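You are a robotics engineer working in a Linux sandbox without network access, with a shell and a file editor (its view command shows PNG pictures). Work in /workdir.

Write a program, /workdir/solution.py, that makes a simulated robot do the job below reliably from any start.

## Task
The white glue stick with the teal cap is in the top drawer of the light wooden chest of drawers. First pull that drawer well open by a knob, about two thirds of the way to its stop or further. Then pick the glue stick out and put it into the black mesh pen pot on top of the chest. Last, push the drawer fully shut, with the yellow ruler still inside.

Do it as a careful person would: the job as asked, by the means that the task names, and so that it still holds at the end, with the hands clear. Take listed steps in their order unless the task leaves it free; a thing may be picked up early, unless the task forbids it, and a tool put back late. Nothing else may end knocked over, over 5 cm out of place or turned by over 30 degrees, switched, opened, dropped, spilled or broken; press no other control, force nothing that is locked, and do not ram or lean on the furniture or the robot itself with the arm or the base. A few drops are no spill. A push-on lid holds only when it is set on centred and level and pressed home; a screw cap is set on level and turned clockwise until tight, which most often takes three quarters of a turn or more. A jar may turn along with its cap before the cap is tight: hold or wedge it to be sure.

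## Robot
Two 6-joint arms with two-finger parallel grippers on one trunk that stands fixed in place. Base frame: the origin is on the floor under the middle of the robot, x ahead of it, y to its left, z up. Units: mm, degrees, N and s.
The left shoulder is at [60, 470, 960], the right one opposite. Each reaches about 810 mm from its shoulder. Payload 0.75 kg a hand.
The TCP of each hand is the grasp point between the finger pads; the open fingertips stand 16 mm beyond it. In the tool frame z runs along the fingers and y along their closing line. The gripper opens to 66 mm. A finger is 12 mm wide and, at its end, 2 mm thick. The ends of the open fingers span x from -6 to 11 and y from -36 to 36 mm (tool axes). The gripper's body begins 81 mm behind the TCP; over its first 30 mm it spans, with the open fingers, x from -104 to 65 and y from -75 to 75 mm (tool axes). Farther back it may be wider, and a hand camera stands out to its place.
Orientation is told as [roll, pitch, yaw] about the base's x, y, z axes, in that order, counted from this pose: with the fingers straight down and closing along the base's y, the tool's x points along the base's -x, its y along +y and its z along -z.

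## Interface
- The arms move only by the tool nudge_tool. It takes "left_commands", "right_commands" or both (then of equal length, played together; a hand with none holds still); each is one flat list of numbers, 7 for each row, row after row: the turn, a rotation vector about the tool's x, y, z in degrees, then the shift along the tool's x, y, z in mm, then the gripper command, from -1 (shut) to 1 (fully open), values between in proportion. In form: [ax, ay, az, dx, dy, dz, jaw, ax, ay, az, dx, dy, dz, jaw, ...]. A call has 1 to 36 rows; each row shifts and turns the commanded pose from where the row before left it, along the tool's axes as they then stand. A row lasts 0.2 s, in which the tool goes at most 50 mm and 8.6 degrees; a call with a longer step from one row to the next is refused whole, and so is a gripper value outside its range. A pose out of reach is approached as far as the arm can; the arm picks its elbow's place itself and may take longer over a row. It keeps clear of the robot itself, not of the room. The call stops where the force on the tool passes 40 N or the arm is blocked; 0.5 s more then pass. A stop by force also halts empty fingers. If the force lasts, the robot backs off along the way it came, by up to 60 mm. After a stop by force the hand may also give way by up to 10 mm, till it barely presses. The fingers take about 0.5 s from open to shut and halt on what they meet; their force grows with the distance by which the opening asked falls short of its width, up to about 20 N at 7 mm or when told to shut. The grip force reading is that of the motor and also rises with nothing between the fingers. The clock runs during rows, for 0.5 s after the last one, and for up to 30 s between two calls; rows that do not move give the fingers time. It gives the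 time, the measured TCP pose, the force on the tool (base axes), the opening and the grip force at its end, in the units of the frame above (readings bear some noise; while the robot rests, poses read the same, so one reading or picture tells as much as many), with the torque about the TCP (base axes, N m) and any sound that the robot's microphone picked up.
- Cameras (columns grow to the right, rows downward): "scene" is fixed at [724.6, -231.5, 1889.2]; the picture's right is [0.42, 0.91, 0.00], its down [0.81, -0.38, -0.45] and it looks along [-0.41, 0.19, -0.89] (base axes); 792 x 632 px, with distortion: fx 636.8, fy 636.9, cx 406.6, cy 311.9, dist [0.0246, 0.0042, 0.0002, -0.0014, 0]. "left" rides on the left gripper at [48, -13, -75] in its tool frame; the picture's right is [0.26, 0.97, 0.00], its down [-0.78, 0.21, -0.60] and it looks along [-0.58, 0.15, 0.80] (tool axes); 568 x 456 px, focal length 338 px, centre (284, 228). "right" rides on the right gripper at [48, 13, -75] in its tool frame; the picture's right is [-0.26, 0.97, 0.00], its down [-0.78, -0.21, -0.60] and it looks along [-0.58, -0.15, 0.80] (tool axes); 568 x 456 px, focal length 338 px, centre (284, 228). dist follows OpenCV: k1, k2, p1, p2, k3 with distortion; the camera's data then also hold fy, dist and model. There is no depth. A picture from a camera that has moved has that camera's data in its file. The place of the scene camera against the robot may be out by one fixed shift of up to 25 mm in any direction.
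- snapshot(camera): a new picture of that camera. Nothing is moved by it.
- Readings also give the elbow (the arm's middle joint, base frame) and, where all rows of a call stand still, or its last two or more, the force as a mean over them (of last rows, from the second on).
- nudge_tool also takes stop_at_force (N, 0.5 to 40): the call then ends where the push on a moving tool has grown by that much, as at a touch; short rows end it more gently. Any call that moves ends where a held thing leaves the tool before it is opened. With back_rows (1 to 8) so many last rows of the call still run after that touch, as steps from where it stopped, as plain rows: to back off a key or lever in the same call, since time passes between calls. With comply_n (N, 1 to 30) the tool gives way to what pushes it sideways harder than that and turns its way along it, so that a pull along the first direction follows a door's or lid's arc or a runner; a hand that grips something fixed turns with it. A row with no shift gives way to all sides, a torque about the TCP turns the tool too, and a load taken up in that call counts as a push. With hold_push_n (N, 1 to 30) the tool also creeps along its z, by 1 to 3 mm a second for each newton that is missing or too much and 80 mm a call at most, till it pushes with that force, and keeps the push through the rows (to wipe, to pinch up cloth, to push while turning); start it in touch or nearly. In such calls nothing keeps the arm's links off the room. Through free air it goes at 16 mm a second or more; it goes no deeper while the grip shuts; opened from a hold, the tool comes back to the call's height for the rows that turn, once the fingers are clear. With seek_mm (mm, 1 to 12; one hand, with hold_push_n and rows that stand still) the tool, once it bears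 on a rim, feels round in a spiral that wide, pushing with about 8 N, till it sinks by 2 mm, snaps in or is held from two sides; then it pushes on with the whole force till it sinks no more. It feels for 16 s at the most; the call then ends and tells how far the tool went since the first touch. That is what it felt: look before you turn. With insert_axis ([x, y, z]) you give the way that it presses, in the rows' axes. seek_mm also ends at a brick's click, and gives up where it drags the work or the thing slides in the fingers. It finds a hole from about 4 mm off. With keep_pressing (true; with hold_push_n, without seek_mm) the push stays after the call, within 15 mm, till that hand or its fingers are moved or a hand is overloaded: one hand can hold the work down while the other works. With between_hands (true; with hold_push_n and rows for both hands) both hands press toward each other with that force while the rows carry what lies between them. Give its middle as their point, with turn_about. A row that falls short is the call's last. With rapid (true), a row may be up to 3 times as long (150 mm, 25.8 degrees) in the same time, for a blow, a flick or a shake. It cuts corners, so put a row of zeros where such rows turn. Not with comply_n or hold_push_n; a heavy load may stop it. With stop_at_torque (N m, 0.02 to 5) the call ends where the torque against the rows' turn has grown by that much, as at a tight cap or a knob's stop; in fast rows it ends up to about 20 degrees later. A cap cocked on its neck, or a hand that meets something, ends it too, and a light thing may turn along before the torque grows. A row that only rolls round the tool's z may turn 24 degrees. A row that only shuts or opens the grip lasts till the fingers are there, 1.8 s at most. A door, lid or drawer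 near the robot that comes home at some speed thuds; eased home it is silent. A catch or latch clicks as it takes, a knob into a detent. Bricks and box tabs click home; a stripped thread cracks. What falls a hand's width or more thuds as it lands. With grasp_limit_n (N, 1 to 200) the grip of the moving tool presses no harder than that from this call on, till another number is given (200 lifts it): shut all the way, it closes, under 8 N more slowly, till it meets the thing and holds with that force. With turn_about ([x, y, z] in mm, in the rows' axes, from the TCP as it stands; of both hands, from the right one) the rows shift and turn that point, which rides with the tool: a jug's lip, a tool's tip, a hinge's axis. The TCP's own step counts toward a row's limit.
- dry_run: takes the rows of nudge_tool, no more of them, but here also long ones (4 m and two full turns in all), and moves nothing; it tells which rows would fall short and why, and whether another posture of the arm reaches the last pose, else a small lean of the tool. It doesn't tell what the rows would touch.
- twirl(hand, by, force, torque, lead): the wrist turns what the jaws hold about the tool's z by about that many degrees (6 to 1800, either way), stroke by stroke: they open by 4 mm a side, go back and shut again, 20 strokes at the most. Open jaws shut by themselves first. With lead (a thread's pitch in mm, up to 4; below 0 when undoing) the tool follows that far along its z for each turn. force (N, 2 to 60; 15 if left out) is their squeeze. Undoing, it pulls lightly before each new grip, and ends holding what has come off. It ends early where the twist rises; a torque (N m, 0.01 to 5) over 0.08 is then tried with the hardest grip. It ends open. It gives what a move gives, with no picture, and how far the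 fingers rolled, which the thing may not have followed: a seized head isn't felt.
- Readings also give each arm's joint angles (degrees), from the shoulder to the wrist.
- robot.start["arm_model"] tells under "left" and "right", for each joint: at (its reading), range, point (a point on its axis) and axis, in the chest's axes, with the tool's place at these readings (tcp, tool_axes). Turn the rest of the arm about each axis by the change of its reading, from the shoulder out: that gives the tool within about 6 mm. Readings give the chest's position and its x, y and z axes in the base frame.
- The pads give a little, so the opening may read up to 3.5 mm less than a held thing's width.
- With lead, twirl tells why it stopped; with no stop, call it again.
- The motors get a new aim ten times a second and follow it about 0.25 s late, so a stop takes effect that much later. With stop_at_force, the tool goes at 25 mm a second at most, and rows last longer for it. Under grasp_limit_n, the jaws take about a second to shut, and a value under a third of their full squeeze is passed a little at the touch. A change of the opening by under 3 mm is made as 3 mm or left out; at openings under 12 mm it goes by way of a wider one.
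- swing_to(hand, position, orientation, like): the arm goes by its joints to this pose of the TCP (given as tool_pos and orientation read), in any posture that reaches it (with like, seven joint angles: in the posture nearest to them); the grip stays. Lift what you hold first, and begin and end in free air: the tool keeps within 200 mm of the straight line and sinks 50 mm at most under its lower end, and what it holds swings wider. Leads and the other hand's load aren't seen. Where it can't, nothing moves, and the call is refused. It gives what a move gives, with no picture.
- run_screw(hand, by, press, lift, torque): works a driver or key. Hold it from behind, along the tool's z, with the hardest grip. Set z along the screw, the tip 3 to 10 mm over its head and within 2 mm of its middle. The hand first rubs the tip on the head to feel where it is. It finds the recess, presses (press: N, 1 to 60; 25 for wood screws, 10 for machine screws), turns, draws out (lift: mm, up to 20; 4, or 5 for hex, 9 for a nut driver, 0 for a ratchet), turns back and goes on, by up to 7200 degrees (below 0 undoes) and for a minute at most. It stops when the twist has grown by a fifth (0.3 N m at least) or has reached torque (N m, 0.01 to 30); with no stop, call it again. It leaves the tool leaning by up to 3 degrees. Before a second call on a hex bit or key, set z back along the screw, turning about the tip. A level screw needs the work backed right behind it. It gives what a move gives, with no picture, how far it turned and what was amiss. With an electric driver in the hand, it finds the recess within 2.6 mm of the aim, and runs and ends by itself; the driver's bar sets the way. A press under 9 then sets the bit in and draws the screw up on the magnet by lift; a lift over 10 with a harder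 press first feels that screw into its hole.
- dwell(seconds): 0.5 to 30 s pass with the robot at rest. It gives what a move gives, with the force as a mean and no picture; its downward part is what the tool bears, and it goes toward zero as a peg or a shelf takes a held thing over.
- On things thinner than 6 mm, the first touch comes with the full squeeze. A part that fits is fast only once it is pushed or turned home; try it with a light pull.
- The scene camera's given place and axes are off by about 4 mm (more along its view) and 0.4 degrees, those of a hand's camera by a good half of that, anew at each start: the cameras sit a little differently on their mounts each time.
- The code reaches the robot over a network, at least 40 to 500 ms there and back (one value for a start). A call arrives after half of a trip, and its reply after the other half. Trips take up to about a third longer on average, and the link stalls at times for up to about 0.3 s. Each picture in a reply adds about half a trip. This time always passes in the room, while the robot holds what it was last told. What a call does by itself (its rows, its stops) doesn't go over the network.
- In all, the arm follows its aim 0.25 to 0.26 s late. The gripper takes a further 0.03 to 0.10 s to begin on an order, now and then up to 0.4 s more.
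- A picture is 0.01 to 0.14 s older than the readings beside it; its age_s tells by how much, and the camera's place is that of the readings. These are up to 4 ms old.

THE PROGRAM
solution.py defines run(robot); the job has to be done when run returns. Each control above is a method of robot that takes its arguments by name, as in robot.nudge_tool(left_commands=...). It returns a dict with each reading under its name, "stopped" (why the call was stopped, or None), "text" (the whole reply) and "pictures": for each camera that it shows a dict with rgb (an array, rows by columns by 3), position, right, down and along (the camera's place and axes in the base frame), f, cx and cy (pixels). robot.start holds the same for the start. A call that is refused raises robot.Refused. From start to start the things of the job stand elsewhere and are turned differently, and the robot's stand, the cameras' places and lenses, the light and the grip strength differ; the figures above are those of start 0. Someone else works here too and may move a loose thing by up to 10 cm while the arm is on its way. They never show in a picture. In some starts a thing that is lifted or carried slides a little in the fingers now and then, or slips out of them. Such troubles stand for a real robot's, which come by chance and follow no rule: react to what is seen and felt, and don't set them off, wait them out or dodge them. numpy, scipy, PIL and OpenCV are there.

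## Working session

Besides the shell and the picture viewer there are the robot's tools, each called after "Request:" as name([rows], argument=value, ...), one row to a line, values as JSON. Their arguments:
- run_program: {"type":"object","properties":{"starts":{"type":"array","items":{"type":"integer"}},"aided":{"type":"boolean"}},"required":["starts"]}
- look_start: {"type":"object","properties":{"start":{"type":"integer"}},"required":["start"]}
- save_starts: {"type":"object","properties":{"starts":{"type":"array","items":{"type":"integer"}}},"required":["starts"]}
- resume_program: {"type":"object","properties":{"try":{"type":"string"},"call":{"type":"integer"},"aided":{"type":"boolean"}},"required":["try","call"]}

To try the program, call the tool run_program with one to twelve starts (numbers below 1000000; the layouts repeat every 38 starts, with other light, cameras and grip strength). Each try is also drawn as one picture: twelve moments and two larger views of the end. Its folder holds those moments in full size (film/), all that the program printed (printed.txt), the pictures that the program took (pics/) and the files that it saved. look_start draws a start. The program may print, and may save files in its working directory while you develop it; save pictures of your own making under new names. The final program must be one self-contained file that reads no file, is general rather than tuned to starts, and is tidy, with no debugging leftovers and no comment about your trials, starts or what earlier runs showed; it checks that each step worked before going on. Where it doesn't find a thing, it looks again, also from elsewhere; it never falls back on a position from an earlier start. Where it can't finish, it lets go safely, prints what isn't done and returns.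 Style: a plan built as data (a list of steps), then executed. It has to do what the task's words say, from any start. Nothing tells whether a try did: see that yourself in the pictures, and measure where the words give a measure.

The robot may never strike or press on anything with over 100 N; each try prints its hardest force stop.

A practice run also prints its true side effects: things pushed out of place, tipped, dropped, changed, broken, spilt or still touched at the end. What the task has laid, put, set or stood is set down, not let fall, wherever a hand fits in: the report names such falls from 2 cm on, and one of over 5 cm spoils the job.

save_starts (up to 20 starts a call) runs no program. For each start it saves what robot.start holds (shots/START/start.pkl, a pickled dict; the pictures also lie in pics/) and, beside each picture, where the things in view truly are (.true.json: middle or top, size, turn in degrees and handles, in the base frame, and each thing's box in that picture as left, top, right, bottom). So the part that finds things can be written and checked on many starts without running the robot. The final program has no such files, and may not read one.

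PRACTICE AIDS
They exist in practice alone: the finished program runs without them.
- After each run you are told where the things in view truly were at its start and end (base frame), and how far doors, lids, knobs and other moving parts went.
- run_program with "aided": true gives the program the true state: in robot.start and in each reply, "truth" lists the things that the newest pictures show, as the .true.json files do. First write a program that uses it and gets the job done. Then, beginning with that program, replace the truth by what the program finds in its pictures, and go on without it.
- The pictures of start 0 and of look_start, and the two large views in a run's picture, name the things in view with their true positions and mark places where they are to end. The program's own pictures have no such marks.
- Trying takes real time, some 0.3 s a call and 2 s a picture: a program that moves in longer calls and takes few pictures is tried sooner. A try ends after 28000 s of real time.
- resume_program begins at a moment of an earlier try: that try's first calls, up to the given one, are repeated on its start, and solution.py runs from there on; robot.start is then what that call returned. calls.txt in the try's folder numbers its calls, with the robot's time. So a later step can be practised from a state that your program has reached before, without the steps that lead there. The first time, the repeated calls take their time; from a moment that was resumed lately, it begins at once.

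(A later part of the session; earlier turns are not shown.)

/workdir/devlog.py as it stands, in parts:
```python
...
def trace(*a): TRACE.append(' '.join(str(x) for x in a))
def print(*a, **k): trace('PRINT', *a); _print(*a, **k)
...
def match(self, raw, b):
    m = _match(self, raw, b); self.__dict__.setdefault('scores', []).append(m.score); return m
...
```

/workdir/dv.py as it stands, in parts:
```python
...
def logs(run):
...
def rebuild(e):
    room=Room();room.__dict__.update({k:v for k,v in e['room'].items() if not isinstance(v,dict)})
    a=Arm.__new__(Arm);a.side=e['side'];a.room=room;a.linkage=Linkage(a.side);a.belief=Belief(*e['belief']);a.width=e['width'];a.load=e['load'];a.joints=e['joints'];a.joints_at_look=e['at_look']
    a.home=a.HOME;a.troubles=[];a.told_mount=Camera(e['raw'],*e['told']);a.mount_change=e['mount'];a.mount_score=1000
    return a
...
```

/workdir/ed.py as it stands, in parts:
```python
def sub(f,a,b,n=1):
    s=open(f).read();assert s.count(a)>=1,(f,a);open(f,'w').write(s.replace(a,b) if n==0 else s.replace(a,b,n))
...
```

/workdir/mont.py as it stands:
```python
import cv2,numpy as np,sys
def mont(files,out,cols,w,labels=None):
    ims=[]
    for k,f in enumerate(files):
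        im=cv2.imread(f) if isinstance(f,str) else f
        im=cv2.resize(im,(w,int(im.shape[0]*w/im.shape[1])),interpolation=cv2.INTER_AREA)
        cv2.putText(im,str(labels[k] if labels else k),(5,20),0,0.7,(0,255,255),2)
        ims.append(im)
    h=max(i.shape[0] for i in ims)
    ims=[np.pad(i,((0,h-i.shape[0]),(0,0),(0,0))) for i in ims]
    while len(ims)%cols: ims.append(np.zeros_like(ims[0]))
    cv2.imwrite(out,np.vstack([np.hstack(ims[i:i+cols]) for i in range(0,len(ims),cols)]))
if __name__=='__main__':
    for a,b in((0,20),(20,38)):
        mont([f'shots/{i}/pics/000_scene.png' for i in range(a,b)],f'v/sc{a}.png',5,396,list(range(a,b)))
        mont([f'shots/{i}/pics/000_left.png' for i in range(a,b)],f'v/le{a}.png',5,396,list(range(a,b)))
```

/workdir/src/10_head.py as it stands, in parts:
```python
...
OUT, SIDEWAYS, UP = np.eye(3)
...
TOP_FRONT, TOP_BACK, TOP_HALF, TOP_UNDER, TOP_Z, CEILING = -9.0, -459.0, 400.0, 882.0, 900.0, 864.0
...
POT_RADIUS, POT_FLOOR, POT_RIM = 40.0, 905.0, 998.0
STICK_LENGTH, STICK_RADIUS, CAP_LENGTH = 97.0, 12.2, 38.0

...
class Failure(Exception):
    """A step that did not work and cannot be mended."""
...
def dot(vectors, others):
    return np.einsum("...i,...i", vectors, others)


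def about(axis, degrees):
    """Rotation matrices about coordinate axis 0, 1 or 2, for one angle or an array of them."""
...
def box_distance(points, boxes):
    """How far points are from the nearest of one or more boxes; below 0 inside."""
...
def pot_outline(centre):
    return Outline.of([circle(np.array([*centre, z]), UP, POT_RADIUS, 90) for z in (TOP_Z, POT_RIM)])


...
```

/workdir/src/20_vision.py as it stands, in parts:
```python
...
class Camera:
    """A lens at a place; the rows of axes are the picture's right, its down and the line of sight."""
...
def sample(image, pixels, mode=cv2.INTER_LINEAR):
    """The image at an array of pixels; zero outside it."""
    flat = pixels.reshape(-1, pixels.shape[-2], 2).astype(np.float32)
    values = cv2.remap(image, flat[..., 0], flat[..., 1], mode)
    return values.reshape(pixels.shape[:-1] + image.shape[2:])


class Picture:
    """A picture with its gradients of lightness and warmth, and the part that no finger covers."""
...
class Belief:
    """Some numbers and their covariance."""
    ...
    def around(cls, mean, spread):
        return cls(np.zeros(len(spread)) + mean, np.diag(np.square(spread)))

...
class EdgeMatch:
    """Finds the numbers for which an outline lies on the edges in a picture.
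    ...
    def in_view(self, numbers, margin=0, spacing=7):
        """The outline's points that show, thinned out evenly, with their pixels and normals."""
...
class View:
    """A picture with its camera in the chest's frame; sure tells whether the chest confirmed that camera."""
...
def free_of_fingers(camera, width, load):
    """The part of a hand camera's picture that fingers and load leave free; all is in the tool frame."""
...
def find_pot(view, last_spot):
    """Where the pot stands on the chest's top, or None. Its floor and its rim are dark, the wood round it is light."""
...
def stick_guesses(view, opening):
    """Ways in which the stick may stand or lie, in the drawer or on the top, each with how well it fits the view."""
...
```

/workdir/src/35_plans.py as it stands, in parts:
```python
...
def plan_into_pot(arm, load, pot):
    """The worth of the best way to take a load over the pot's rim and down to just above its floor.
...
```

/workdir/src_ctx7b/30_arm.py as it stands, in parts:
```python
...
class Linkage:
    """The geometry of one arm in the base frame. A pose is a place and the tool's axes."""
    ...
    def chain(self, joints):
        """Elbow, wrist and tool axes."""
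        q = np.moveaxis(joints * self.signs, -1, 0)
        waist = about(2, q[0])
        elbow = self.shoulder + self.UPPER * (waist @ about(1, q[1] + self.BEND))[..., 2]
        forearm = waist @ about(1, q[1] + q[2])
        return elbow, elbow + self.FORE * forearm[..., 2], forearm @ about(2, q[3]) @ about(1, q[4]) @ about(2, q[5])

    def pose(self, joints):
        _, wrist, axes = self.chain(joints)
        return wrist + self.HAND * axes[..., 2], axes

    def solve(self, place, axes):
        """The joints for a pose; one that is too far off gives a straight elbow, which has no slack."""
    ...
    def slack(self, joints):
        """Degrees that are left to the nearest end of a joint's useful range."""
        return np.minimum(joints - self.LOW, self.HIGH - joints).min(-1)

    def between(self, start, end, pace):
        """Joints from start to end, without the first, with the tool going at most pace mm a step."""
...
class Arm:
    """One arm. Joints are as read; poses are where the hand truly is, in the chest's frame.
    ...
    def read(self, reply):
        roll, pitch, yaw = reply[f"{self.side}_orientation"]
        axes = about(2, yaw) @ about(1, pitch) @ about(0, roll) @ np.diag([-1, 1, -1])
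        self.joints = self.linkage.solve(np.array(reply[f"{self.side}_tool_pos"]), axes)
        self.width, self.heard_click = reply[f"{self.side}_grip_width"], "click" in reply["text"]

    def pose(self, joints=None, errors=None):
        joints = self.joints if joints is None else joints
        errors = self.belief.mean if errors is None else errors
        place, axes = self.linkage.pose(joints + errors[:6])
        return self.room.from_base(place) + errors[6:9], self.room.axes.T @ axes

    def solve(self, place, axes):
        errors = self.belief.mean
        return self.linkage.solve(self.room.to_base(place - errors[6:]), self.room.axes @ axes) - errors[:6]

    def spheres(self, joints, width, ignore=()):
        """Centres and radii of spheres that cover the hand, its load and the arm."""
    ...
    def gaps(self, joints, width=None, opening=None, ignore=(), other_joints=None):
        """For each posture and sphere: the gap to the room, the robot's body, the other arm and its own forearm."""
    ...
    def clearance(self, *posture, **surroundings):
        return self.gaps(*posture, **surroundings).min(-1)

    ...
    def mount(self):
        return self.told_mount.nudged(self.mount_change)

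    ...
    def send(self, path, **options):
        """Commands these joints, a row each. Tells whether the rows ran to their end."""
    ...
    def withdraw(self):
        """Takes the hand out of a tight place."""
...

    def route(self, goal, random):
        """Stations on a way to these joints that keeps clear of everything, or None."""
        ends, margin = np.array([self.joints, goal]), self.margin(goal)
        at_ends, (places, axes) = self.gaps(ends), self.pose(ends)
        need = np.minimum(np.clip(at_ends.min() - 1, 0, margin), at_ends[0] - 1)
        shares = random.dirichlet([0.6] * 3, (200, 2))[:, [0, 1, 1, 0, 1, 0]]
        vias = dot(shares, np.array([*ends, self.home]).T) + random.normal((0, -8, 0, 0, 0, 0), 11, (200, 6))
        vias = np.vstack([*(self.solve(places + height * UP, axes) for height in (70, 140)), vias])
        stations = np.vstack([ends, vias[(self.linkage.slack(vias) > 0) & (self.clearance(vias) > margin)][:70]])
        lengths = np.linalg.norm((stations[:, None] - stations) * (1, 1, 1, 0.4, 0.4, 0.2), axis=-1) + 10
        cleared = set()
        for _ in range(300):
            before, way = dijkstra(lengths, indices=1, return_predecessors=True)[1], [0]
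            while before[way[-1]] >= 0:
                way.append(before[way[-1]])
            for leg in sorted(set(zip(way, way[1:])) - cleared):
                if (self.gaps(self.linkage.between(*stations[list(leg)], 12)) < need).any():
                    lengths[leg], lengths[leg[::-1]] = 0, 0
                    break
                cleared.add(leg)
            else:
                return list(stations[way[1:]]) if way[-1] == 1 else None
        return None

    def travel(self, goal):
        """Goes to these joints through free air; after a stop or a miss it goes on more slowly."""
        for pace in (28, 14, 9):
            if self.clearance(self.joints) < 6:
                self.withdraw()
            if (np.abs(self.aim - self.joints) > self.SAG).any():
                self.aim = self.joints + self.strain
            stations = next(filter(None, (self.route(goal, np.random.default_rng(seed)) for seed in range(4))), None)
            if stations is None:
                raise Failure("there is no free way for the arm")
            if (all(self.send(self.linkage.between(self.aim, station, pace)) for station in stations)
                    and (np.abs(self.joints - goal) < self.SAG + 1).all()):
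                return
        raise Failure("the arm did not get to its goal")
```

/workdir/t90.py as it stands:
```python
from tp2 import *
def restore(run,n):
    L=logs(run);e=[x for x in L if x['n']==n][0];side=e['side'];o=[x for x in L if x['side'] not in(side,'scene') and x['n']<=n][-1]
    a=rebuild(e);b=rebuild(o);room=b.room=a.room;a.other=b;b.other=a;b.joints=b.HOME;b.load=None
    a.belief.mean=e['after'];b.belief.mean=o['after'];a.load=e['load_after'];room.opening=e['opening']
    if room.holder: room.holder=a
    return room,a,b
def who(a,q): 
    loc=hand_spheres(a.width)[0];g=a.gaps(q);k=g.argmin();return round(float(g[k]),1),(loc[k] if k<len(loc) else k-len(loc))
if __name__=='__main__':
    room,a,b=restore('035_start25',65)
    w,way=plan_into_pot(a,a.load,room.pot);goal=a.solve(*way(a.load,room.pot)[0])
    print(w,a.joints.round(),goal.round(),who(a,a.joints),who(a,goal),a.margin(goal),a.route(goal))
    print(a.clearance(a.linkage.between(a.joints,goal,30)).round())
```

```bash
cd /workdir; cat tp2.py; cat dv.py | head -60; cat ov.py; ls runs/036_start42/pics | grep png | tr '\n' ' '; sed -n '/#87 /,$p' runs/036_start42/trace.txt | grep -v "^  #[0-9]* [lr] " | cut -c1-160
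```

```text
from dv import *
S={0:(-225,-80),1:(-330,-234),2:(-252,-69),3:(-92,10),4:(-164,-171),5:(-170,-257),6:(-131,-262),7:(-128,-207),8:(-126,-220),9:(-138,-146),10:(-146,-128),11:(-166,-118),12:(-130,-331),13:(-98,-161),14:(-266,-280),15:(-276,-327),16:(-224,-232),17:(-105,-258),18:(-100,-272),19:(-83,-319),20:(-205,-297),21:(-122,-278),22:(-199,-91),23:(-136,-58),24:(-229,-106),25:(-228,-237),26:(-222,-226),27:(-244,-174),28:(-290,-167),29:(-220,-177),30:(-119,-174),31:(-220,-297),32:(-165,-175),33:(-162,-218),34:(-109,-261),35:(-266,-196),36:(-69,-157),37:(-172,-285)}
W={1:227,2:227,21:227,8:327,9:327,16:327,22:327,34:327,36:327}
def world(i):
    s,th=load(i);room,arms=setup(s,th)
    for a in arms: a.choose_home()
    for a in arms: a.joints=a.home.copy()
    room.pot=room.from_base(np.array(th['pen pot']['centre']))[:2]
    return room,arms
def show(g,room):
    if not g: return 'NONE'
    a=g.arm;p=g.pose(room.stick);w,r=plan_release(a,g.load(room.stick),room.pot);l=g.load(room.stick);foot=r[0]+r[1]@l[1];d=r[1]@unit(l[1]-l[0])
    return f"{a.side[0]} {g.worth:.0f} d{g.depth} tilt {np.degrees(np.arccos(-g.axes[2,2])):.0f}{'+' if g.axes[2,0]>0 else '-'} cl {a.clearance(a.solve(*p),PICK_WIDTH,ignore=['stick']):.0f} | rel {w:.0f} fall {foot[2]-905:.0f} lean {np.degrees(np.arccos(-d[2])):.0f} cl {a.clearance(a.solve(*r),RELEASE_WIDTH,ignore=['stick']):.0f} el {a.solve(*above_rim(r))[2]:.0f}"
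if __name__=='__main__':
  for i in map(int,sys.argv[1:]):
    room,arms=world(i);out=f'{i}'
    for t in sorted({min(260,W.get(i,343)),min(325,W.get(i,343)-15*(i not in(1,2,21)))}):
        room.opening=t;room.stick=standing_stick(np.add(S[i],(t,0)),BOX_FLOOR);t0=time.time()
        g=plan_grasp(arms,room.stick,room.pot,t);out+=f'  [{t}] {show(g,room)} {time.time()-t0:.0f}s'
        if g and g.worth>-22: break
    print(out,flush=True)
import sys,time,glob,pickle
from lib import *
from mont import mont
exec(''.join(open(f).read()+'\n\n' for f in sorted(glob.glob('/workdir/src/[1-8]*.py'))))
np.set_printoptions(suppress=True,linewidth=220,precision=1)
class Fake:
    def __init__(s,start): s.start=start
def setup(start,th):
    o,u,v=frame(th);room=Room();room.origin=o;room.axes=np.column_stack([u,v,[0,0,1]])
    arms=[Arm(Fake(start),s,room) for s in('left','right')];arms[0].other=arms[1];arms[1].other=arms[0]
    return room,arms
def logs(run):
    L=pickle.load(open(f'/workdir/runs/{run}/log.pkl','rb'))
    files={s:sorted(glob.glob(f'/workdir/runs/{run}/pics/*_{s}.png')) for s in('left','right','scene')}
    files['scene']=files['scene'][1:]
    for e in L:
        if e['side'] in files:
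            f=files[e['side']].pop(0)[:-4];e['file']=f;e.setdefault('n',-1);e['run']=run
            if run[:3]=='007':
                j=json.load(open(f+'.json'));e['raw']=dict(e['raw'],**{k:np.array(j[k]) for k in ('position','right','down','along')})
            e['raw']['rgb']=cv2.imread(f+'.png')[...,::-1].copy()
    return L
def rebuild(e):
    room=Room();room.__dict__.update({k:v for k,v in e['room'].items() if not isinstance(v,dict)})
    a=Arm.__new__(Arm);a.side=e['side'];a.room=room;a.linkage=Linkage(a.side);a.belief=Belief(*e['belief']);a.width=e['width'];a.load=e['load'];a.joints=e['joints'];a.joints_at_look=e['at_look']
    a.home=a.HOME;a.troubles=[];a.told_mount=Camera(e['raw'],*e['told']);a.mount_change=e['mount'];a.mount_score=1000
    return a
def truth(e,name):
    for t in e['truth']:
        if t['name']==name: return t
def gam(rgb,g=.7): return (255*(rgb/255)**g).astype(np.uint8)
from dv import *
ims=[];lab=[]
for spec in sys.argv[1:]:
    run,ns=spec.split(':')
    for e in logs(run):
        if (ns=='all' or str(e['n']) in ns.split(',') or ns=='load' and e.get('load') is not None):
            cam=Camera(e['raw'],*e['cam']);im=draw(gam(e['raw']['rgb']),cam,ChestOutline(e['cam'][0],e['opening']).at(e['opening']),hid=hidden)
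            if e['room']['pot'] is not None: draw(None,cam,pot_outline(e['room']['pot']),(255,0,255),im)
            if e['room']['stick'] is not None: draw(None,cam,Outline.of([stick_contour(cam.place,e['room']['stick'])]),(0,0,255),im)
            if e.get('load') is not None:
                m=rebuild(e).mount()
                draw(None,m,Outline.of([stick_contour(m.place,e['load'])]),(0,0,255),im);draw(None,m,Outline.of([stick_contour(m.place,e['load_after'])]),(0,255,255),im)
            ims.append(im);lab.append(f"{run[9:]} {e['n']}")
c=2 if len(ims)<=4 else 3 if len(ims)<=9 else 4
mont(ims,'v/a.png',c,min(1700//c,700),lab)
000_left.png 000_right.png 000_scene.png 001_scene.png 005_left.png 007_left.png 033_left.png 034_scene.png 038_scene.png 042_left.png 046_left.png 049_left.png 053_left.png 055_left.png 058_left.png 059_scene.png 062_left.png 063_scene.png 072_scene.png 073_scene.png 075_left.png 079_right.png 083_left.png 085_left.png 092_right.png 096_right.png 110_right.png 111_scene.png 114_scene.png 116_left.png 120_right.png 123_left.png 128_left.png 131_left.png 158_scene.png > withdraw []
  #89 look right scores [42. 41.] err [-0.9  0.1  0.1  1.7 -2.4  0.2 12.  -3.8  1.8] t 330.3+-2.6 true None jump [ 1.9  1.7 -1.9] at [402.9 205.7 782. ] doubt 3
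< stroke False cpu 3.1
PRINT put the glue stick into the pen pot: the pictures do not show it
> recover []
> withdraw []
> withdraw []
> find_stick []
  #90 scene t 333.7+-2.0 true None
     stick False None true None
  #93 scene t 333.9+-1.9 true None
     stick False None true None
> view_of ['left', [144.6, -200.0, 800.0], 380, 65]
  #95 look left scores [204. 205.] err [ -1.   -0.6   0.4   3.3  -2.3  -0.3   2.3 -12.4   0.1] t 334.1+-1.1 true None jump [-0.8 -1.9  0. ] at [ 138.8 -343.2 10
     stick False None true None
> view_of ['right', [144.6, 200.0, 800.0], 380, 65]
  #98 look right scores [150. 151.] err [-0.7  0.  -0.1  2.3 -2.4  0.4  9.9 -4.5  3.1] t 334.5+-1.0 true None jump [-3.9 -4.6  3.9] at [ 301.   100.6 1023.4] do
     stick False None true None
> view_of ['left', [-80.0, -200.0, 800.0], 380, 25]
> view_of ['right', [-80.0, -200.0, 800.0], 380, 25]
> view_of ['left', [-80.0, 200.0, 800.0], 380, 25]
> view_of ['right', [-80.0, 200.0, 800.0], 380, 25]
> view_of ['left', [-80.4, -114.7, 900.0], 380, 65]
  #101 look left scores [131. 130.] err [ -1.   -0.6   0.4   3.2  -2.3  -0.2   2.9 -12.2   0.1] t 334.5+-1.0 true None jump [ 0.6  0.1 -0.4] at [  15.  -282.1 1
     stick True [ -84.3 -101.5  949.2] true None
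> stroke [0.0]
< plan_stroke ['left', 0, [-7.1, 2.4, -6.6], 0.0] cpu 0.5
> grip_knob ['left', 0, [-7.1, 2.4, -6.6]]
  #105 look left scores [67. 70.] err [ -0.6  -0.4   0.2   3.   -2.1  -0.3   9.6 -10.3   0.2] t 334.2+-1.0 true None jump [ 9.6  1.  -0.2] at [ 399.9 -220.1  83
  #108 look left scores [48. 49.] err [-0.8 -0.2  0.1  2.8 -2.  -0.4  9.4 -8.8 -0.5] t 334.0+-1.0 true None jump [-1.8  1.6 -1.5] at [ 355.7 -208.3  810.1] doub
> drag ['left', 0.0, np.int64(20)]
   SOUND heard: click
   STOPPED stopped in row 4 (left hand): the force on the tool passed its limit at 40 N (the readings are from after the 
< drag True cpu 0.0
> withdraw []
< stroke True cpu 2.6
> clear_hands []
  #132 scene t 0.0+-3.2 true None
     pot True [ -80.2 -114.7] true None
     stick False [ -84.3 -101.5  949.2] true None
PRINT Done.
```

```bash
cd /workdir; python3 -c "
from PIL import Image
import numpy as np
def g(n,box,s):
    im=Image.open('runs/036_start42/pics/'+n).convert('RGB'); 
    if box: im=im.crop(box)
    return im.resize((int(im.width*s),int(im.height*s)),Image.BICUBIC)
W=Image.new('RGB',(1704,1000))
W.paste(g('072_scene.png',None,0.71),(0,0))
W.paste(g('085_left.png',None,1),(568,0))
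W.paste(g('123_left.png',None,1),(1136,0))
W.paste(g('072_scene.png',(150,100,350,290),2.8),(0,460))
W.paste(g('075_left.png',None,1),(568,460))
W.paste(g('079_right.png',None,1),(1136,460))
W.save('v/a.png')"
```

```text
(no output)
```

View /workdir/v/a.png

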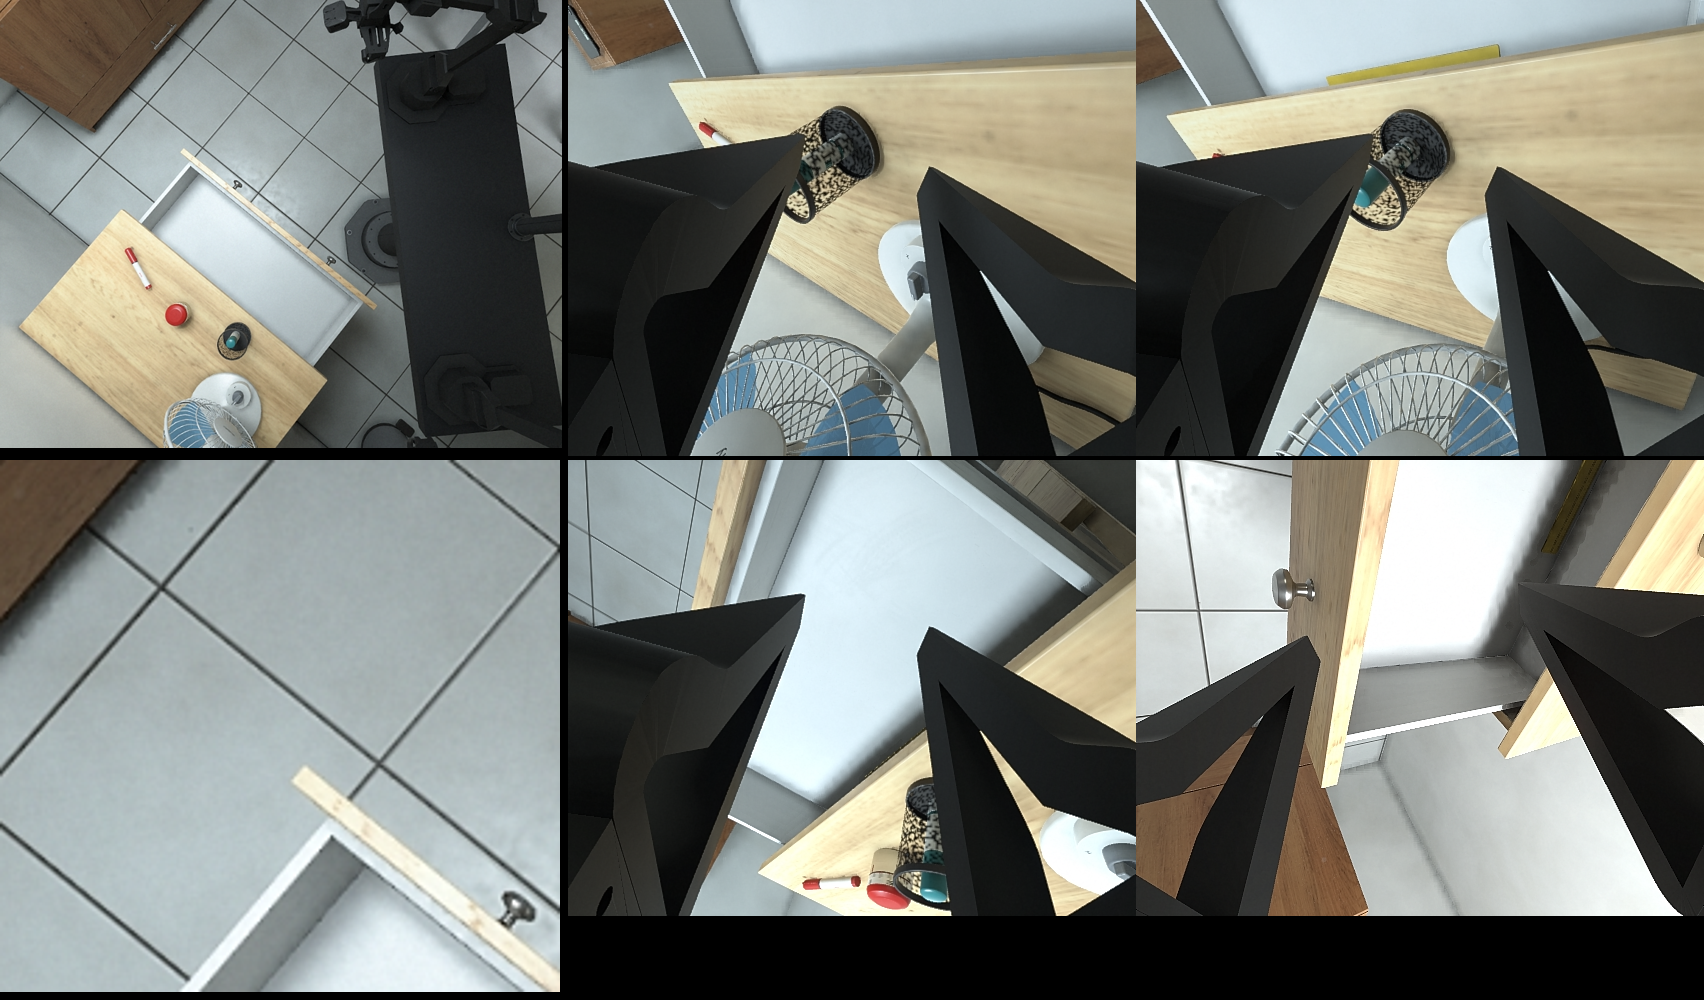

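```bash
cd /workdir; cat > t100.py <<'E'
from dv import *
def viewof(e):
    cam=Camera(e['raw'],*e['cam'])
    if e['side']=='scene':
        sh=e['raw']['rgb'].shape[:2];free=np.unpackbits(e['free'])[:sh[0]*sh[1]].reshape(sh).astype(np.float32)
    else:
        free=free_of_fingers(rebuild(e).mount(),e['width'],e['load_after'])
    return View(cam,Picture(e['raw']['rgb'],free),e.get('sure',True))
if __name__=='__main__':
  for e in logs('036_start42'):
    if e['n'] in (58,68,90,101,132):
        v=viewof(e);print(e['n'],e['side'],e['room']['pot'])
        red, green, blue = np.moveaxis(np.log(v.picture.colour + 12), -1, 0)
        cool = np.minimum(green, blue) - red - 0.5 * np.abs(green - blue)
        count, labels, boxes, middles = cv2.connectedComponentsWithStats(np.uint8(cool * v.picture.free > 0.2))
        strong = np.bincount(labels[cool * v.picture.free > 0.29], minlength=count)
        for k in np.argsort(-strong)[:6]: print('   ',strong[k],boxes[k],cool[labels==k].max())
        for q,s in stick_guesses(v,e['opening']): print('  g',round(q,2),s.ravel())
E
OMP_NUM_THREADS=1 python3 t100.py
```

```text
58 scene [ -80.4 -114.7]
    176 [318 475  15  17 199] 0.7381141
    0 [     0      0    792    632 499148] 0.19992328
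    0 [267 573   2   1   2] 0.20276904
    0 [259 576  12   4  21] 0.22810507
    0 [251 581  22   5  52] 0.24258447
    0 [272 580   1   1   1] 0.20490599
  g 0.0 [-134.1 -115.5  827.  -134.1 -115.5  730. ]
  g 0.42 [ -81.9 -109.3  997.   -81.9 -109.3  900. ]
  g 0.5 [-110.  -125.7  912.2  -64.   -40.3  912.2]
68 left [ -80.4 -114.7]
    6 [285 438  47  18 753] 0.2904911
    0 [     0      0    568    456 256087] 0.37117898
    0 [237 167   6  12  44] 0.27746606
    0 [272 148   2   4   4] 0.21490157
    0 [182 394   3  13  21] 0.2355001
    0 [279 399  38  21 420] 0.27870655
90 scene [ -80.4 -114.7]
    177 [318 475  15  17 201] 0.7262585
    0 [     0      0    792    632 499146] 0.19999361
    0 [267 573   2   1   2] 0.20759511
    0 [259 576  10   3  19] 0.22245336
    0 [270 579   3   2   3] 0.20329714
    0 [251 581  22   5  51] 0.23730516
  g 0.42 [ -82.1 -109.6  997.   -82.1 -109.6  900. ]
  g 0.5 [-110.5 -125.6  912.3  -64.4  -40.2  912.3]
101 left [ -80.4 -114.7]
    129 [230 169  20  38 291] 0.6799998
    12 [186 420  34  36 341] 0.29204202
    9 [170 447  16   9  90] 0.2926221
    7 [176 433  31  23 293] 0.29155254
    3 [197 409  29  41 316] 0.29063082
    2 [220 392  19  47 307] 0.29159713
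  g 0.71 [ -84.8 -100.   997.   -84.8 -100.   900. ]
  g 0.66 [-139.3  -26.1  912.6  -77.8 -101.1  912.6]
132 scene [ -80.4 -114.7]
    176 [317 475  16  17 201] 0.7395084
    0 [     0      0    792    632 499143] 0.19989014
    0 [258 576  13   4  21] 0.22694874
    0 [251 581  22   5  51] 0.23765707
    0 [272 580   1   1   1] 0.201056
    0 [244 587  31   9 108] 0.2584231
  g 0.0 [-134.2 -115.5  827.  -134.2 -115.5  730. ]
  g 0.0 [-172.4 -117.6  742.2  -75.4 -117.6  742.2]
  g 0.37 [ -81.8 -109.6  997.   -81.8 -109.6  900. ]
  g 0.45 [-110.2 -125.4  912.3  -62.9  -40.7  912.3]
```

```bash
cd /workdir; cat > t101.py <<'E'
from t100 import *
import inspect
def dbg(view,last_spot):
    camera, picture = view.camera, view.picture
    for spread in (1,3,6):
        prior = Belief.around(last_spot, [spread] * 2)
        m=EdgeMatch(picture, lambda centre: (camera, pot_outline(centre)), prior, 600, noise=1.5)
        iv=m.in_view(m.belief.mean)
        print('   ',spread,round(m.score,1),m.belief.mean,len(iv[0]),sample(picture.free,iv[1]).sum())
if __name__=='__main__':
  for e in logs('036_start44'):
    if e['n'] in (41,44,45):
        v=viewof(e);print(e['n'],e['side'],e['room']['pot'],find_pot(v,e['room']['pot']));dbg(v,e['room']['pot'])
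E
OMP_NUM_THREADS=1 python3 t101.py; OMP_NUM_THREADS=1 python3 ov.py 036_start44:44,45
```

```text
41 scene [ -49.6 -273.2] [ -50.1 -273.4]
    1 26.5 [ -49.8 -273.4] 44 44.0
    3 27.8 [ -50.1 -273.3] 45 45.0
    6 27.2 [ -49.9 -273.4] 44 44.0
44 left [ -50.1 -273.4] None
    1 -2.0 [ -49.8 -272.9] 125 66.0
    3 2.6 [ -51.9 -278.7] 123 64.65625
    6 33.3 [ -63.4 -286.9] 127 71.0625
45 scene [ -50.1 -273.4] None
    1 0.1 [ -49.9 -273.4] 46 28.466797
    3 0.4 [ -49.1 -273. ] 45 27.0
    6 7.9 [ -63.6 -285.4] 45 23.0
```

View /workdir/v/a.png

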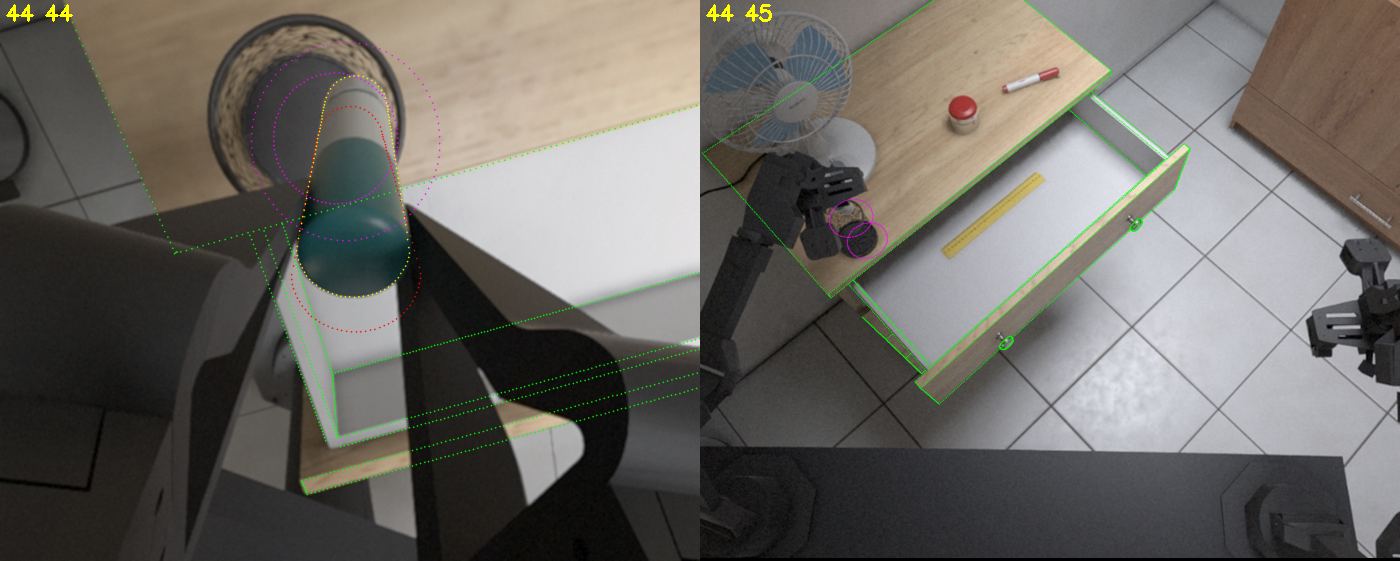

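```bash
cd /workdir; cat > t102.py <<'E'
from dv import *
import re
rows=[]
for f in sorted(glob.glob('runs/03[0-9]_*/trace.txt')):
    last={};ctx=''
    for l in open(f):
        if l.startswith('> '): ctx=l.split()[1]
        if l.startswith('< drag'): ctx=''
        m=re.match(r'\s+#\d+ ([lr]) (\d+) at \[(.*?)\] lag \[(.*?)\] q \[(.*?)\] off \[(.*?)\]',l)
        if not m: continue
        q=np.array(m[5].split(),float);off=np.array(m[6].split(),float)
        if m[1] in last and ctx!='drag': rows.append((*q,*(q-last[m[1]]),*off))
        last[m[1]]=q
R=np.array(rows);q,dq,off=R[:,:6],R[:,6:12],R[:,12:]
L=Linkage('right');el,wr,ax=L.chain(q);tcp=wr+L.HAND*ax[...,2]
h=lambda p:np.hypot(*(p-L.shoulder)[:,:2].T)
print(len(R))
for j in range(6):
    for sgn in(-1,1):
        s=dq[:,j]*sgn>4;print(j,sgn,s.sum(),np.percentile(off[s,j],[2,10,50,90,98]))
for name,x in(('wrist',h(wr)),('tcp',h(tcp))):
  for sgn in(-1,1):
    s=(dq[:,1]*sgn>4)&(np.abs(off[:,1])<4);A=np.c_[np.ones(s.sum()),x[s]/500];c=np.linalg.lstsq(A,off[s,1],rcond=None)[0];print(name,sgn,c.round(2).tolist(),np.std(A@c-off[s,1]))
import matplotlib;matplotlib.use('Agg');import matplotlib.pyplot as P
f,a=P.subplots(1,3,figsize=(15,5))
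for k,j in enumerate((1,2,4)):
  for sgn in(-1,1):
    s=dq[:,j]*sgn>4;a[k].plot((h(wr) if j==1 else np.sin(np.radians(q[:,1]+q[:,2])) if j==2 else np.hypot(ax[:,0,2],ax[:,1,2]))[s],off[s,j],'.',ms=2);a[k].set_ylim(-4,3)
P.savefig('v/a.png')
E
OMP_NUM_THREADS=1 python3 t102.py
```

```text
2132
0 -1 319 [-0.7 -0.4  0.   1.7  2.9]
0 1 291 [-0.3 -0.1  0.2  0.5  1.1]
1 -1 462 [-3.3 -2.5 -1.1  0.3  0.7]
1 1 496 [-1.1 -0.4  0.3  0.9  1.6]
2 -1 494 [-2.5 -1.7 -0.5  0.3  1.7]
2 1 463 [-1.3 -0.5  0.3  1.   1.6]
3 -1 340 [-1.6 -1.1 -0.3  0.4  1. ]
3 1 379 [-1.6 -0.8  0.2  1.1  1.7]
4 -1 405 [-1.2 -0.9 -0.3  0.3  0.6]
4 1 453 [-1.4 -0.3  0.4  1.1  1.5]
5 -1 352 [-1.6 -0.8 -0.2  0.6  1.5]
5 1 366 [-0.8 -0.3  0.3  1.4  2.5]
wrist -1 [0.89, -2.75] 0.7430396104612741
wrist 1 [1.03, -0.78] 0.592022273821652
tcp -1 [0.51, -1.98] 0.757704254529511
tcp 1 [0.9, -0.55] 0.5966535047532753Traceback (most recent call last):
  File "/workdir/t102.py", line 24, in <module>
    import matplotlib;matplotlib.use('Agg');import matplotlib.pyplot as P
    ^^^^^^^^^^^^^^^^^
ModuleNotFoundError: No module named 'matplotlib'
```

```bash
cd /workdir; cat >> t102.py <<'E'
E
sed -i '/^import matplotlib/,$d' t102.py; cat >> t102.py <<'E'
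rad=about(2,q[:,0])[...,0]
r=lambda p:dot(p-L.shoulder,rad)
for j,X in((1,[r(el)]),(1,[r(wr)]),(1,[r(el),r(wr)]),(1,[r(el),r(wr),r(tcp)]),(2,[r(wr)-r(el)]),(2,[r(wr)-r(el),r(tcp)-r(wr)])):
  for sgn in(-1,1):
    s=(dq[:,j]*sgn>4)&(np.abs(off[:,j])<4);A=np.column_stack([np.ones(s.sum())]+[x[s]/500 for x in X]);c=np.linalg.lstsq(A,off[s,j],rcond=None)[0];print(j,len(X),sgn,c.round(2).tolist(),np.std(A@c-off[s,j]).round(2))
for lo in range(100,600,50):
    o=[]
    for sgn in(-1,1):
        s=(dq[:,1]*sgn>4)&(r(wr)>lo)&(r(wr)<lo+50);o+=[s.sum(),np.percentile(off[s,1],[5,50,95]) if s.any() else '']
    print(lo,*o)
E
OMP_NUM_THREADS=1 python3 t102.py | tail -23
```

```text
tcp 1 [0.9, -0.55] 0.5966535047532753
1 1 -1 [-0.64, -2.51] 0.74
1 1 1 [0.56, -0.59] 0.6
1 1 -1 [0.89, -2.75] 0.74
1 1 1 [1.03, -0.78] 0.59
1 2 -1 [0.16, -1.28, -1.42] 0.74
1 2 1 [1.03, -0.0, -0.78] 0.59
1 3 -1 [0.21, -1.16, -1.32, -0.18] 0.74
1 3 1 [1.06, 0.05, -0.74, -0.09] 0.59
2 1 -1 [-0.28, -0.54] 0.85
2 1 1 [0.74, -0.99] 0.61
2 2 -1 [-0.3, -0.51, 0.05] 0.85
2 2 1 [0.54, -0.68, 0.45] 0.61
100 0  0 
150 2 [-0.3 -0.2 -0.2] 2 [1.3 1.8 2.2]
200 158 [-1.3 -0.2  0.8] 10 [-0.8  0.6  1.6]
250 65 [-1.6 -1.  -0.8] 11 [-0.3  0.7  1.5]
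300 8 [-1.6 -1.1 -0.4] 19 [-0.   0.4  1. ]
350 14 [-1.9 -0.9  0. ] 39 [-0.2  0.4  0.7]
400 29 [-2.  -1.5 -0.5] 69 [-0.4  0.4  1.2]
450 103 [-3.3 -1.9 -0.6] 144 [-0.3  0.3  0.9]
500 60 [-3.3 -1.6  0. ] 136 [-0.9  0.2  1.2]
550 23 [-3.4 -2.  -1.2] 66 [-1.6  0.1  1.5]
```

```bash
cd /workdir; rm -rf src_ctx8; cp -r src src_ctx8; cat ed.py; cat > e1.py <<'E'
from ed import *
between(A,'    def route(self, goal, random):','        raise Failure("the arm did not get to its goal")','''    def leg_cost(self, start, end, need):
        """What a straight move by the joints costs for being close to things; inf if a gap is less than needed.

        The pot may be moved at any time, so all the room that it can take up counts as a thing.
        """
        path = self.linkage.between(start, end, 12)
        gaps, (centres, radii) = self.gaps(path), self.spheres(path, self.width)
        lack = np.maximum(50 - np.minimum(gaps, box_distance(centres, ROOM_OF_POT) - radii), 0)
        return (lack ** 2 @ np.minimum(radii, STICK_RADIUS)).sum() / 2500 if (gaps >= need).all() else np.inf

    def route(self, goal, random):
        """Stations on a short and roomy way to these joints, or None."""
        ends, margin = np.array([self.joints, goal]), self.margin(goal)
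        at_ends, (places, axes) = self.gaps(ends), self.pose(ends)
        need = np.minimum(np.clip(at_ends.min() - 1, 0, margin), at_ends[0] - 1)
        shares = random.dirichlet([0.6] * 3, (200, 2))[:, [0, 1, 1, 0, 1, 0]]
        vias = dot(shares, np.array([*ends, self.home]).T) + random.normal((0, -8, 0, 0, 0, 0), 11, (200, 6))
        vias = np.vstack([*(self.solve(places + height * UP, axes) for height in (35, 70, 140)), vias])
        stations = np.vstack([ends, vias[(self.linkage.slack(vias) > 0) & (self.clearance(vias) > margin)][:60]])
        costs = np.linalg.norm((stations[:, None] - stations) * (1, 1, 1, 0.4, 0.4, 0.2), axis=-1) + 10
        checked = np.zeros(costs.shape, bool)
        while True:
            before, way = dijkstra(costs, indices=1, return_predecessors=True)[1], [0]
            while before[way[-1]] >= 0:
                way.append(before[way[-1]])
            legs = [leg for leg in zip(way, way[1:]) if not checked[leg]]
            if not legs:
                return list(stations[way[1:]]) if way[-1] == 1 else None
            both_ways = leg = min(legs, key=min)
            both_ways = leg, leg[::-1]
            costs[both_ways] += self.leg_cost(*stations[list(leg)], need)
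            checked[both_ways] = True

    def glide(self, goal, pace):
        """Goes straight by the joints, the command running ahead by their play and the stretched arm's droop."""
        ends = np.array([self.joints, goal]) + np.sign(goal - self.joints) * self.PLAY
        ends[:, 1] += 0.8 - np.linalg.norm((self.linkage.chain(ends)[1] - self.linkage.shoulder)[:, :2], axis=1) / 250
        return self.send(np.vstack([self.linkage.between(self.aim, ends[0], pace), self.linkage.between(*ends, pace)]))

    def travel(self, goal):
        """Goes to these joints through free air; after a stop or a miss it goes on more slowly."""
        for pace in (28, 14, 9):
            if self.clearance(self.joints) < 6:
                self.withdraw()
            if (np.abs(self.aim - self.joints) > self.SAG).any():
                self.aim = self.joints + self.strain
            stations = next(filter(None, (self.route(goal, np.random.default_rng(seed)) for seed in range(4))), None)
            if stations is None:
                raise Failure("there is no free way for the arm")
            if all(self.glide(station, pace) for station in stations) and (np.abs(self.joints - goal) < self.SAG).all():
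                return
''')
sub(A,'''            both_ways = leg = min(legs, key=min)
            both_ways = leg, leg[::-1]
            costs[both_ways] += self.leg_cost(*stations[list(leg)], need)
            checked[both_ways] = True
''','''            leg = min(legs, key=min)
            costs[leg, leg[::-1]] += self.leg_cost(*stations[list(leg)], need)
            checked[leg, leg[::-1]] = True
''')
sub(H,'''STICK_LENGTH, STICK_RADIUS''','''ROOM_OF_POT = np.array([(TOP_BACK, -TOP_HALF, TOP_Z), (TOP_FRONT, TOP_HALF, POT_RIM)])
STICK_LENGTH, STICK_RADIUS''')
E
python3 e1.py; tail -22 src/30_arm.py
```

```text
def sub(f,a,b,n=1):
    s=open(f).read();assert s.count(a)>=1,(f,a);open(f,'w').write(s.replace(a,b) if n==0 else s.replace(a,b,n))
def between(f,a,b,new):
    s=open(f).read();i=s.index(a);j=s.index(b,i) if b else len(s);open(f,'w').write(s[:i]+new+s[j:])
H,V,A,J,R=['/workdir/src/'+x for x in('10_head.py','20_vision.py','30_arm.py','40_job.py','90_run.py')]
            costs[leg, leg[::-1]] += self.leg_cost(*stations[list(leg)], need)
            checked[leg, leg[::-1]] = True

    def glide(self, goal, pace):
        """Goes straight by the joints, the command running ahead by their play and the stretched arm's droop."""
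        ends = np.array([self.joints, goal]) + np.sign(goal - self.joints) * self.PLAY
        ends[:, 1] += 0.8 - np.linalg.norm((self.linkage.chain(ends)[1] - self.linkage.shoulder)[:, :2], axis=1) / 250
        return self.send(np.vstack([self.linkage.between(self.aim, ends[0], pace), self.linkage.between(*ends, pace)]))

    def travel(self, goal):
        """Goes to these joints through free air; after a stop or a miss it goes on more slowly."""
        for pace in (28, 14, 9):
            if self.clearance(self.joints) < 6:
                self.withdraw()
            if (np.abs(self.aim - self.joints) > self.SAG).any():
                self.aim = self.joints + self.strain
            stations = next(filter(None, (self.route(goal, np.random.default_rng(seed)) for seed in range(4))), None)
            if stations is None:
                raise Failure("there is no free way for the arm")
            if all(self.glide(station, pace) for station in stations) and (np.abs(self.joints - goal) < self.SAG).all():
                return
        raise Failure("the arm did not get to its goal")
```

```bash
cd /workdir; python3 - <<'E'
from ed import *
sub(A,'''            if all(self.glide(station, pace) for station in stations) and (np.abs(self.joints - goal) < self.SAG).all():
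                return
''','''            went = all(self.glide(station, pace) for station in stations)
            if went and (np.abs(self.joints - goal) < self.SAG + 1).all():
                return
''')
E
cat > t103.py <<'E'
from t90 import *
import re
old={};exec(''.join(open(f).read()+'\n\n' for f in sorted(glob.glob('/workdir/src_ctx8/[1-8]*.py'))),old)
cnt=[0];_lc=Arm.leg_cost
def lc(s,*a): cnt[0]+=1;return _lc(s,*a)
Arm.leg_cost=lc
def rep(a,st):
    if st is None: return 'None'
    q=[a.joints]+st;P=np.vstack([a.linkage.between(x,y,6) for x,y in zip(q,q[1:])]);c,r=a.spheres(P,a.width)
    g=a.gaps(P).min(1);fw=np.hypot(*(c[...,:2]-a.room.pot).transpose(2,0,1))-42;pg=np.hypot(fw,c[...,2]-np.clip(c[...,2],900,994))-4-r
    return f'legs {len(st)} len {len(P)*6} min {g.min():.0f} pot {pg.min():.0f} zone {(box_distance(c,ROOM_OF_POT)-r).min():.0f}'
for run in sys.argv[1:]:
    run=run.split('/')[-1];T=open(f'runs/{run}/trace.txt').read()
    n=int(re.search(r'> put \[\]\n  #(\d+)',T)[1]);room,a,b=restore(run,n)
    w,way=plan_into_pot(a,a.load,room.pot)
    if np.isinf(w): print(run,'relay');continue
    goal=a.solve(*way(a.load,room.pot)[0])
    for back in (0,1):
        if back: a.joints,goal=goal,a.home
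        t0=time.time();cnt[0]=0;st=a.route(goal,np.random.default_rng(0));t1=time.time()
        print(run,'old',rep(a,old['Arm'].route(a,goal,np.random.default_rng(0))),'| new',rep(a,st),cnt[0],f'{t1-t0:.1f}s',flush=True)
E
OMP_NUM_THREADS=1 python3 t103.py runs/036_*
```

```text
036_start38 old legs 2 len 462 min 21 pot 21 zone 12 | new legs 3 len 564 min 41 pot 41 zone 25 61 0.1s
036_start38 old legs 2 len 426 min 33 pot 33 zone 26 | new legs 2 len 408 min 34 pot 34 zone 27 23 0.0s
036_start39 old legs 2 len 594 min 17 pot 17 zone 3 | new legs 3 len 690 min 42 pot 42 zone 25 73 0.1s
036_start39 old legs 2 len 1272 min 1 pot 45 zone 30 | new legs 4 len 1140 min 1 pot 44 zone 30 305 0.7s
036_start40 old legs 2 len 1032 min 35 pot 35 zone 24 | new legs 2 len 996 min 38 pot 38 zone 24 40 0.1s
036_start40 old legs 1 len 1008 min 38 pot 38 zone 26 | new legs 1 len 1008 min 38 pot 38 zone 26 1 0.0s
036_start41 relay
036_start42 old legs 2 len 414 min 21 pot 21 zone 18 | new legs 3 len 516 min 31 pot 38 zone 24 59 0.1s
036_start42 old legs 1 len 504 min 26 pot 29 zone 25 | new legs 2 len 522 min 33 pot 37 zone 27 38 0.1s
036_start43 old legs 2 len 636 min 17 pot 17 zone 12 | new legs 2 len 702 min 40 pot 40 zone 25 53 0.1s
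036_start43 old legs 1 len 846 min 37 pot 37 zone 25 | new legs 1 len 846 min 37 pot 37 zone 25 11 0.0s
036_start44 old legs 2 len 738 min 17 pot 17 zone 15 | new legs 3 len 696 min 26 pot 40 zone 25 66 0.1s
036_start44 old legs 1 len 726 min 26 pot 37 zone 26 | new legs 2 len 858 min 29 pot 42 zone 29 48 0.1s
036_start45 old legs 2 len 462 min 16 pot 16 zone 9 | new legs 3 len 618 min 40 pot 40 zone 25 50 0.1s
036_start45 old legs 2 len 468 min 16 pot 38 zone 27 | new legs 2 len 456 min 36 pot 36 zone 27 24 0.1s
036_start46 old legs 2 len 558 min 14 pot 22 zone 21 | new legs 2 len 636 min 14 pot 28 zone 22 83 0.2s
036_start46 old legs 2 len 618 min 14 pot 25 zone 24 | new legs 2 len 930 min 18 pot 39 zone 28 62 0.1s
036_start47 old legs 2 len 474 min 19 pot 19 zone 14 | new legs 2 len 888 min 25 pot 39 zone 24 68 0.1s
036_start47 old legs 2 len 666 min 22 pot 38 zone 27 | new legs 2 len 678 min 26 pot 39 zone 27 61 0.1s
036_start48 old legs 2 len 480 min 16 pot 16 zone 12 | new legs 3 len 600 min 40 pot 40 zone 25 48 0.1s
036_start48 old legs 2 len 558 min 29 pot 36 zone 27 | new legs 2 len 564 min 37 pot 37 zone 27 24 0.1s
036_start49 old legs 2 len 336 min 25 pot 25 zone 7 | new legs 3 len 522 min 40 pot 40 zone 25 72 0.1s
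036_start49 old legs 2 len 534 min 32 pot 37 zone 27 | new legs 2 len 630 min 40 pot 40 zone 27 39 0.1s
```

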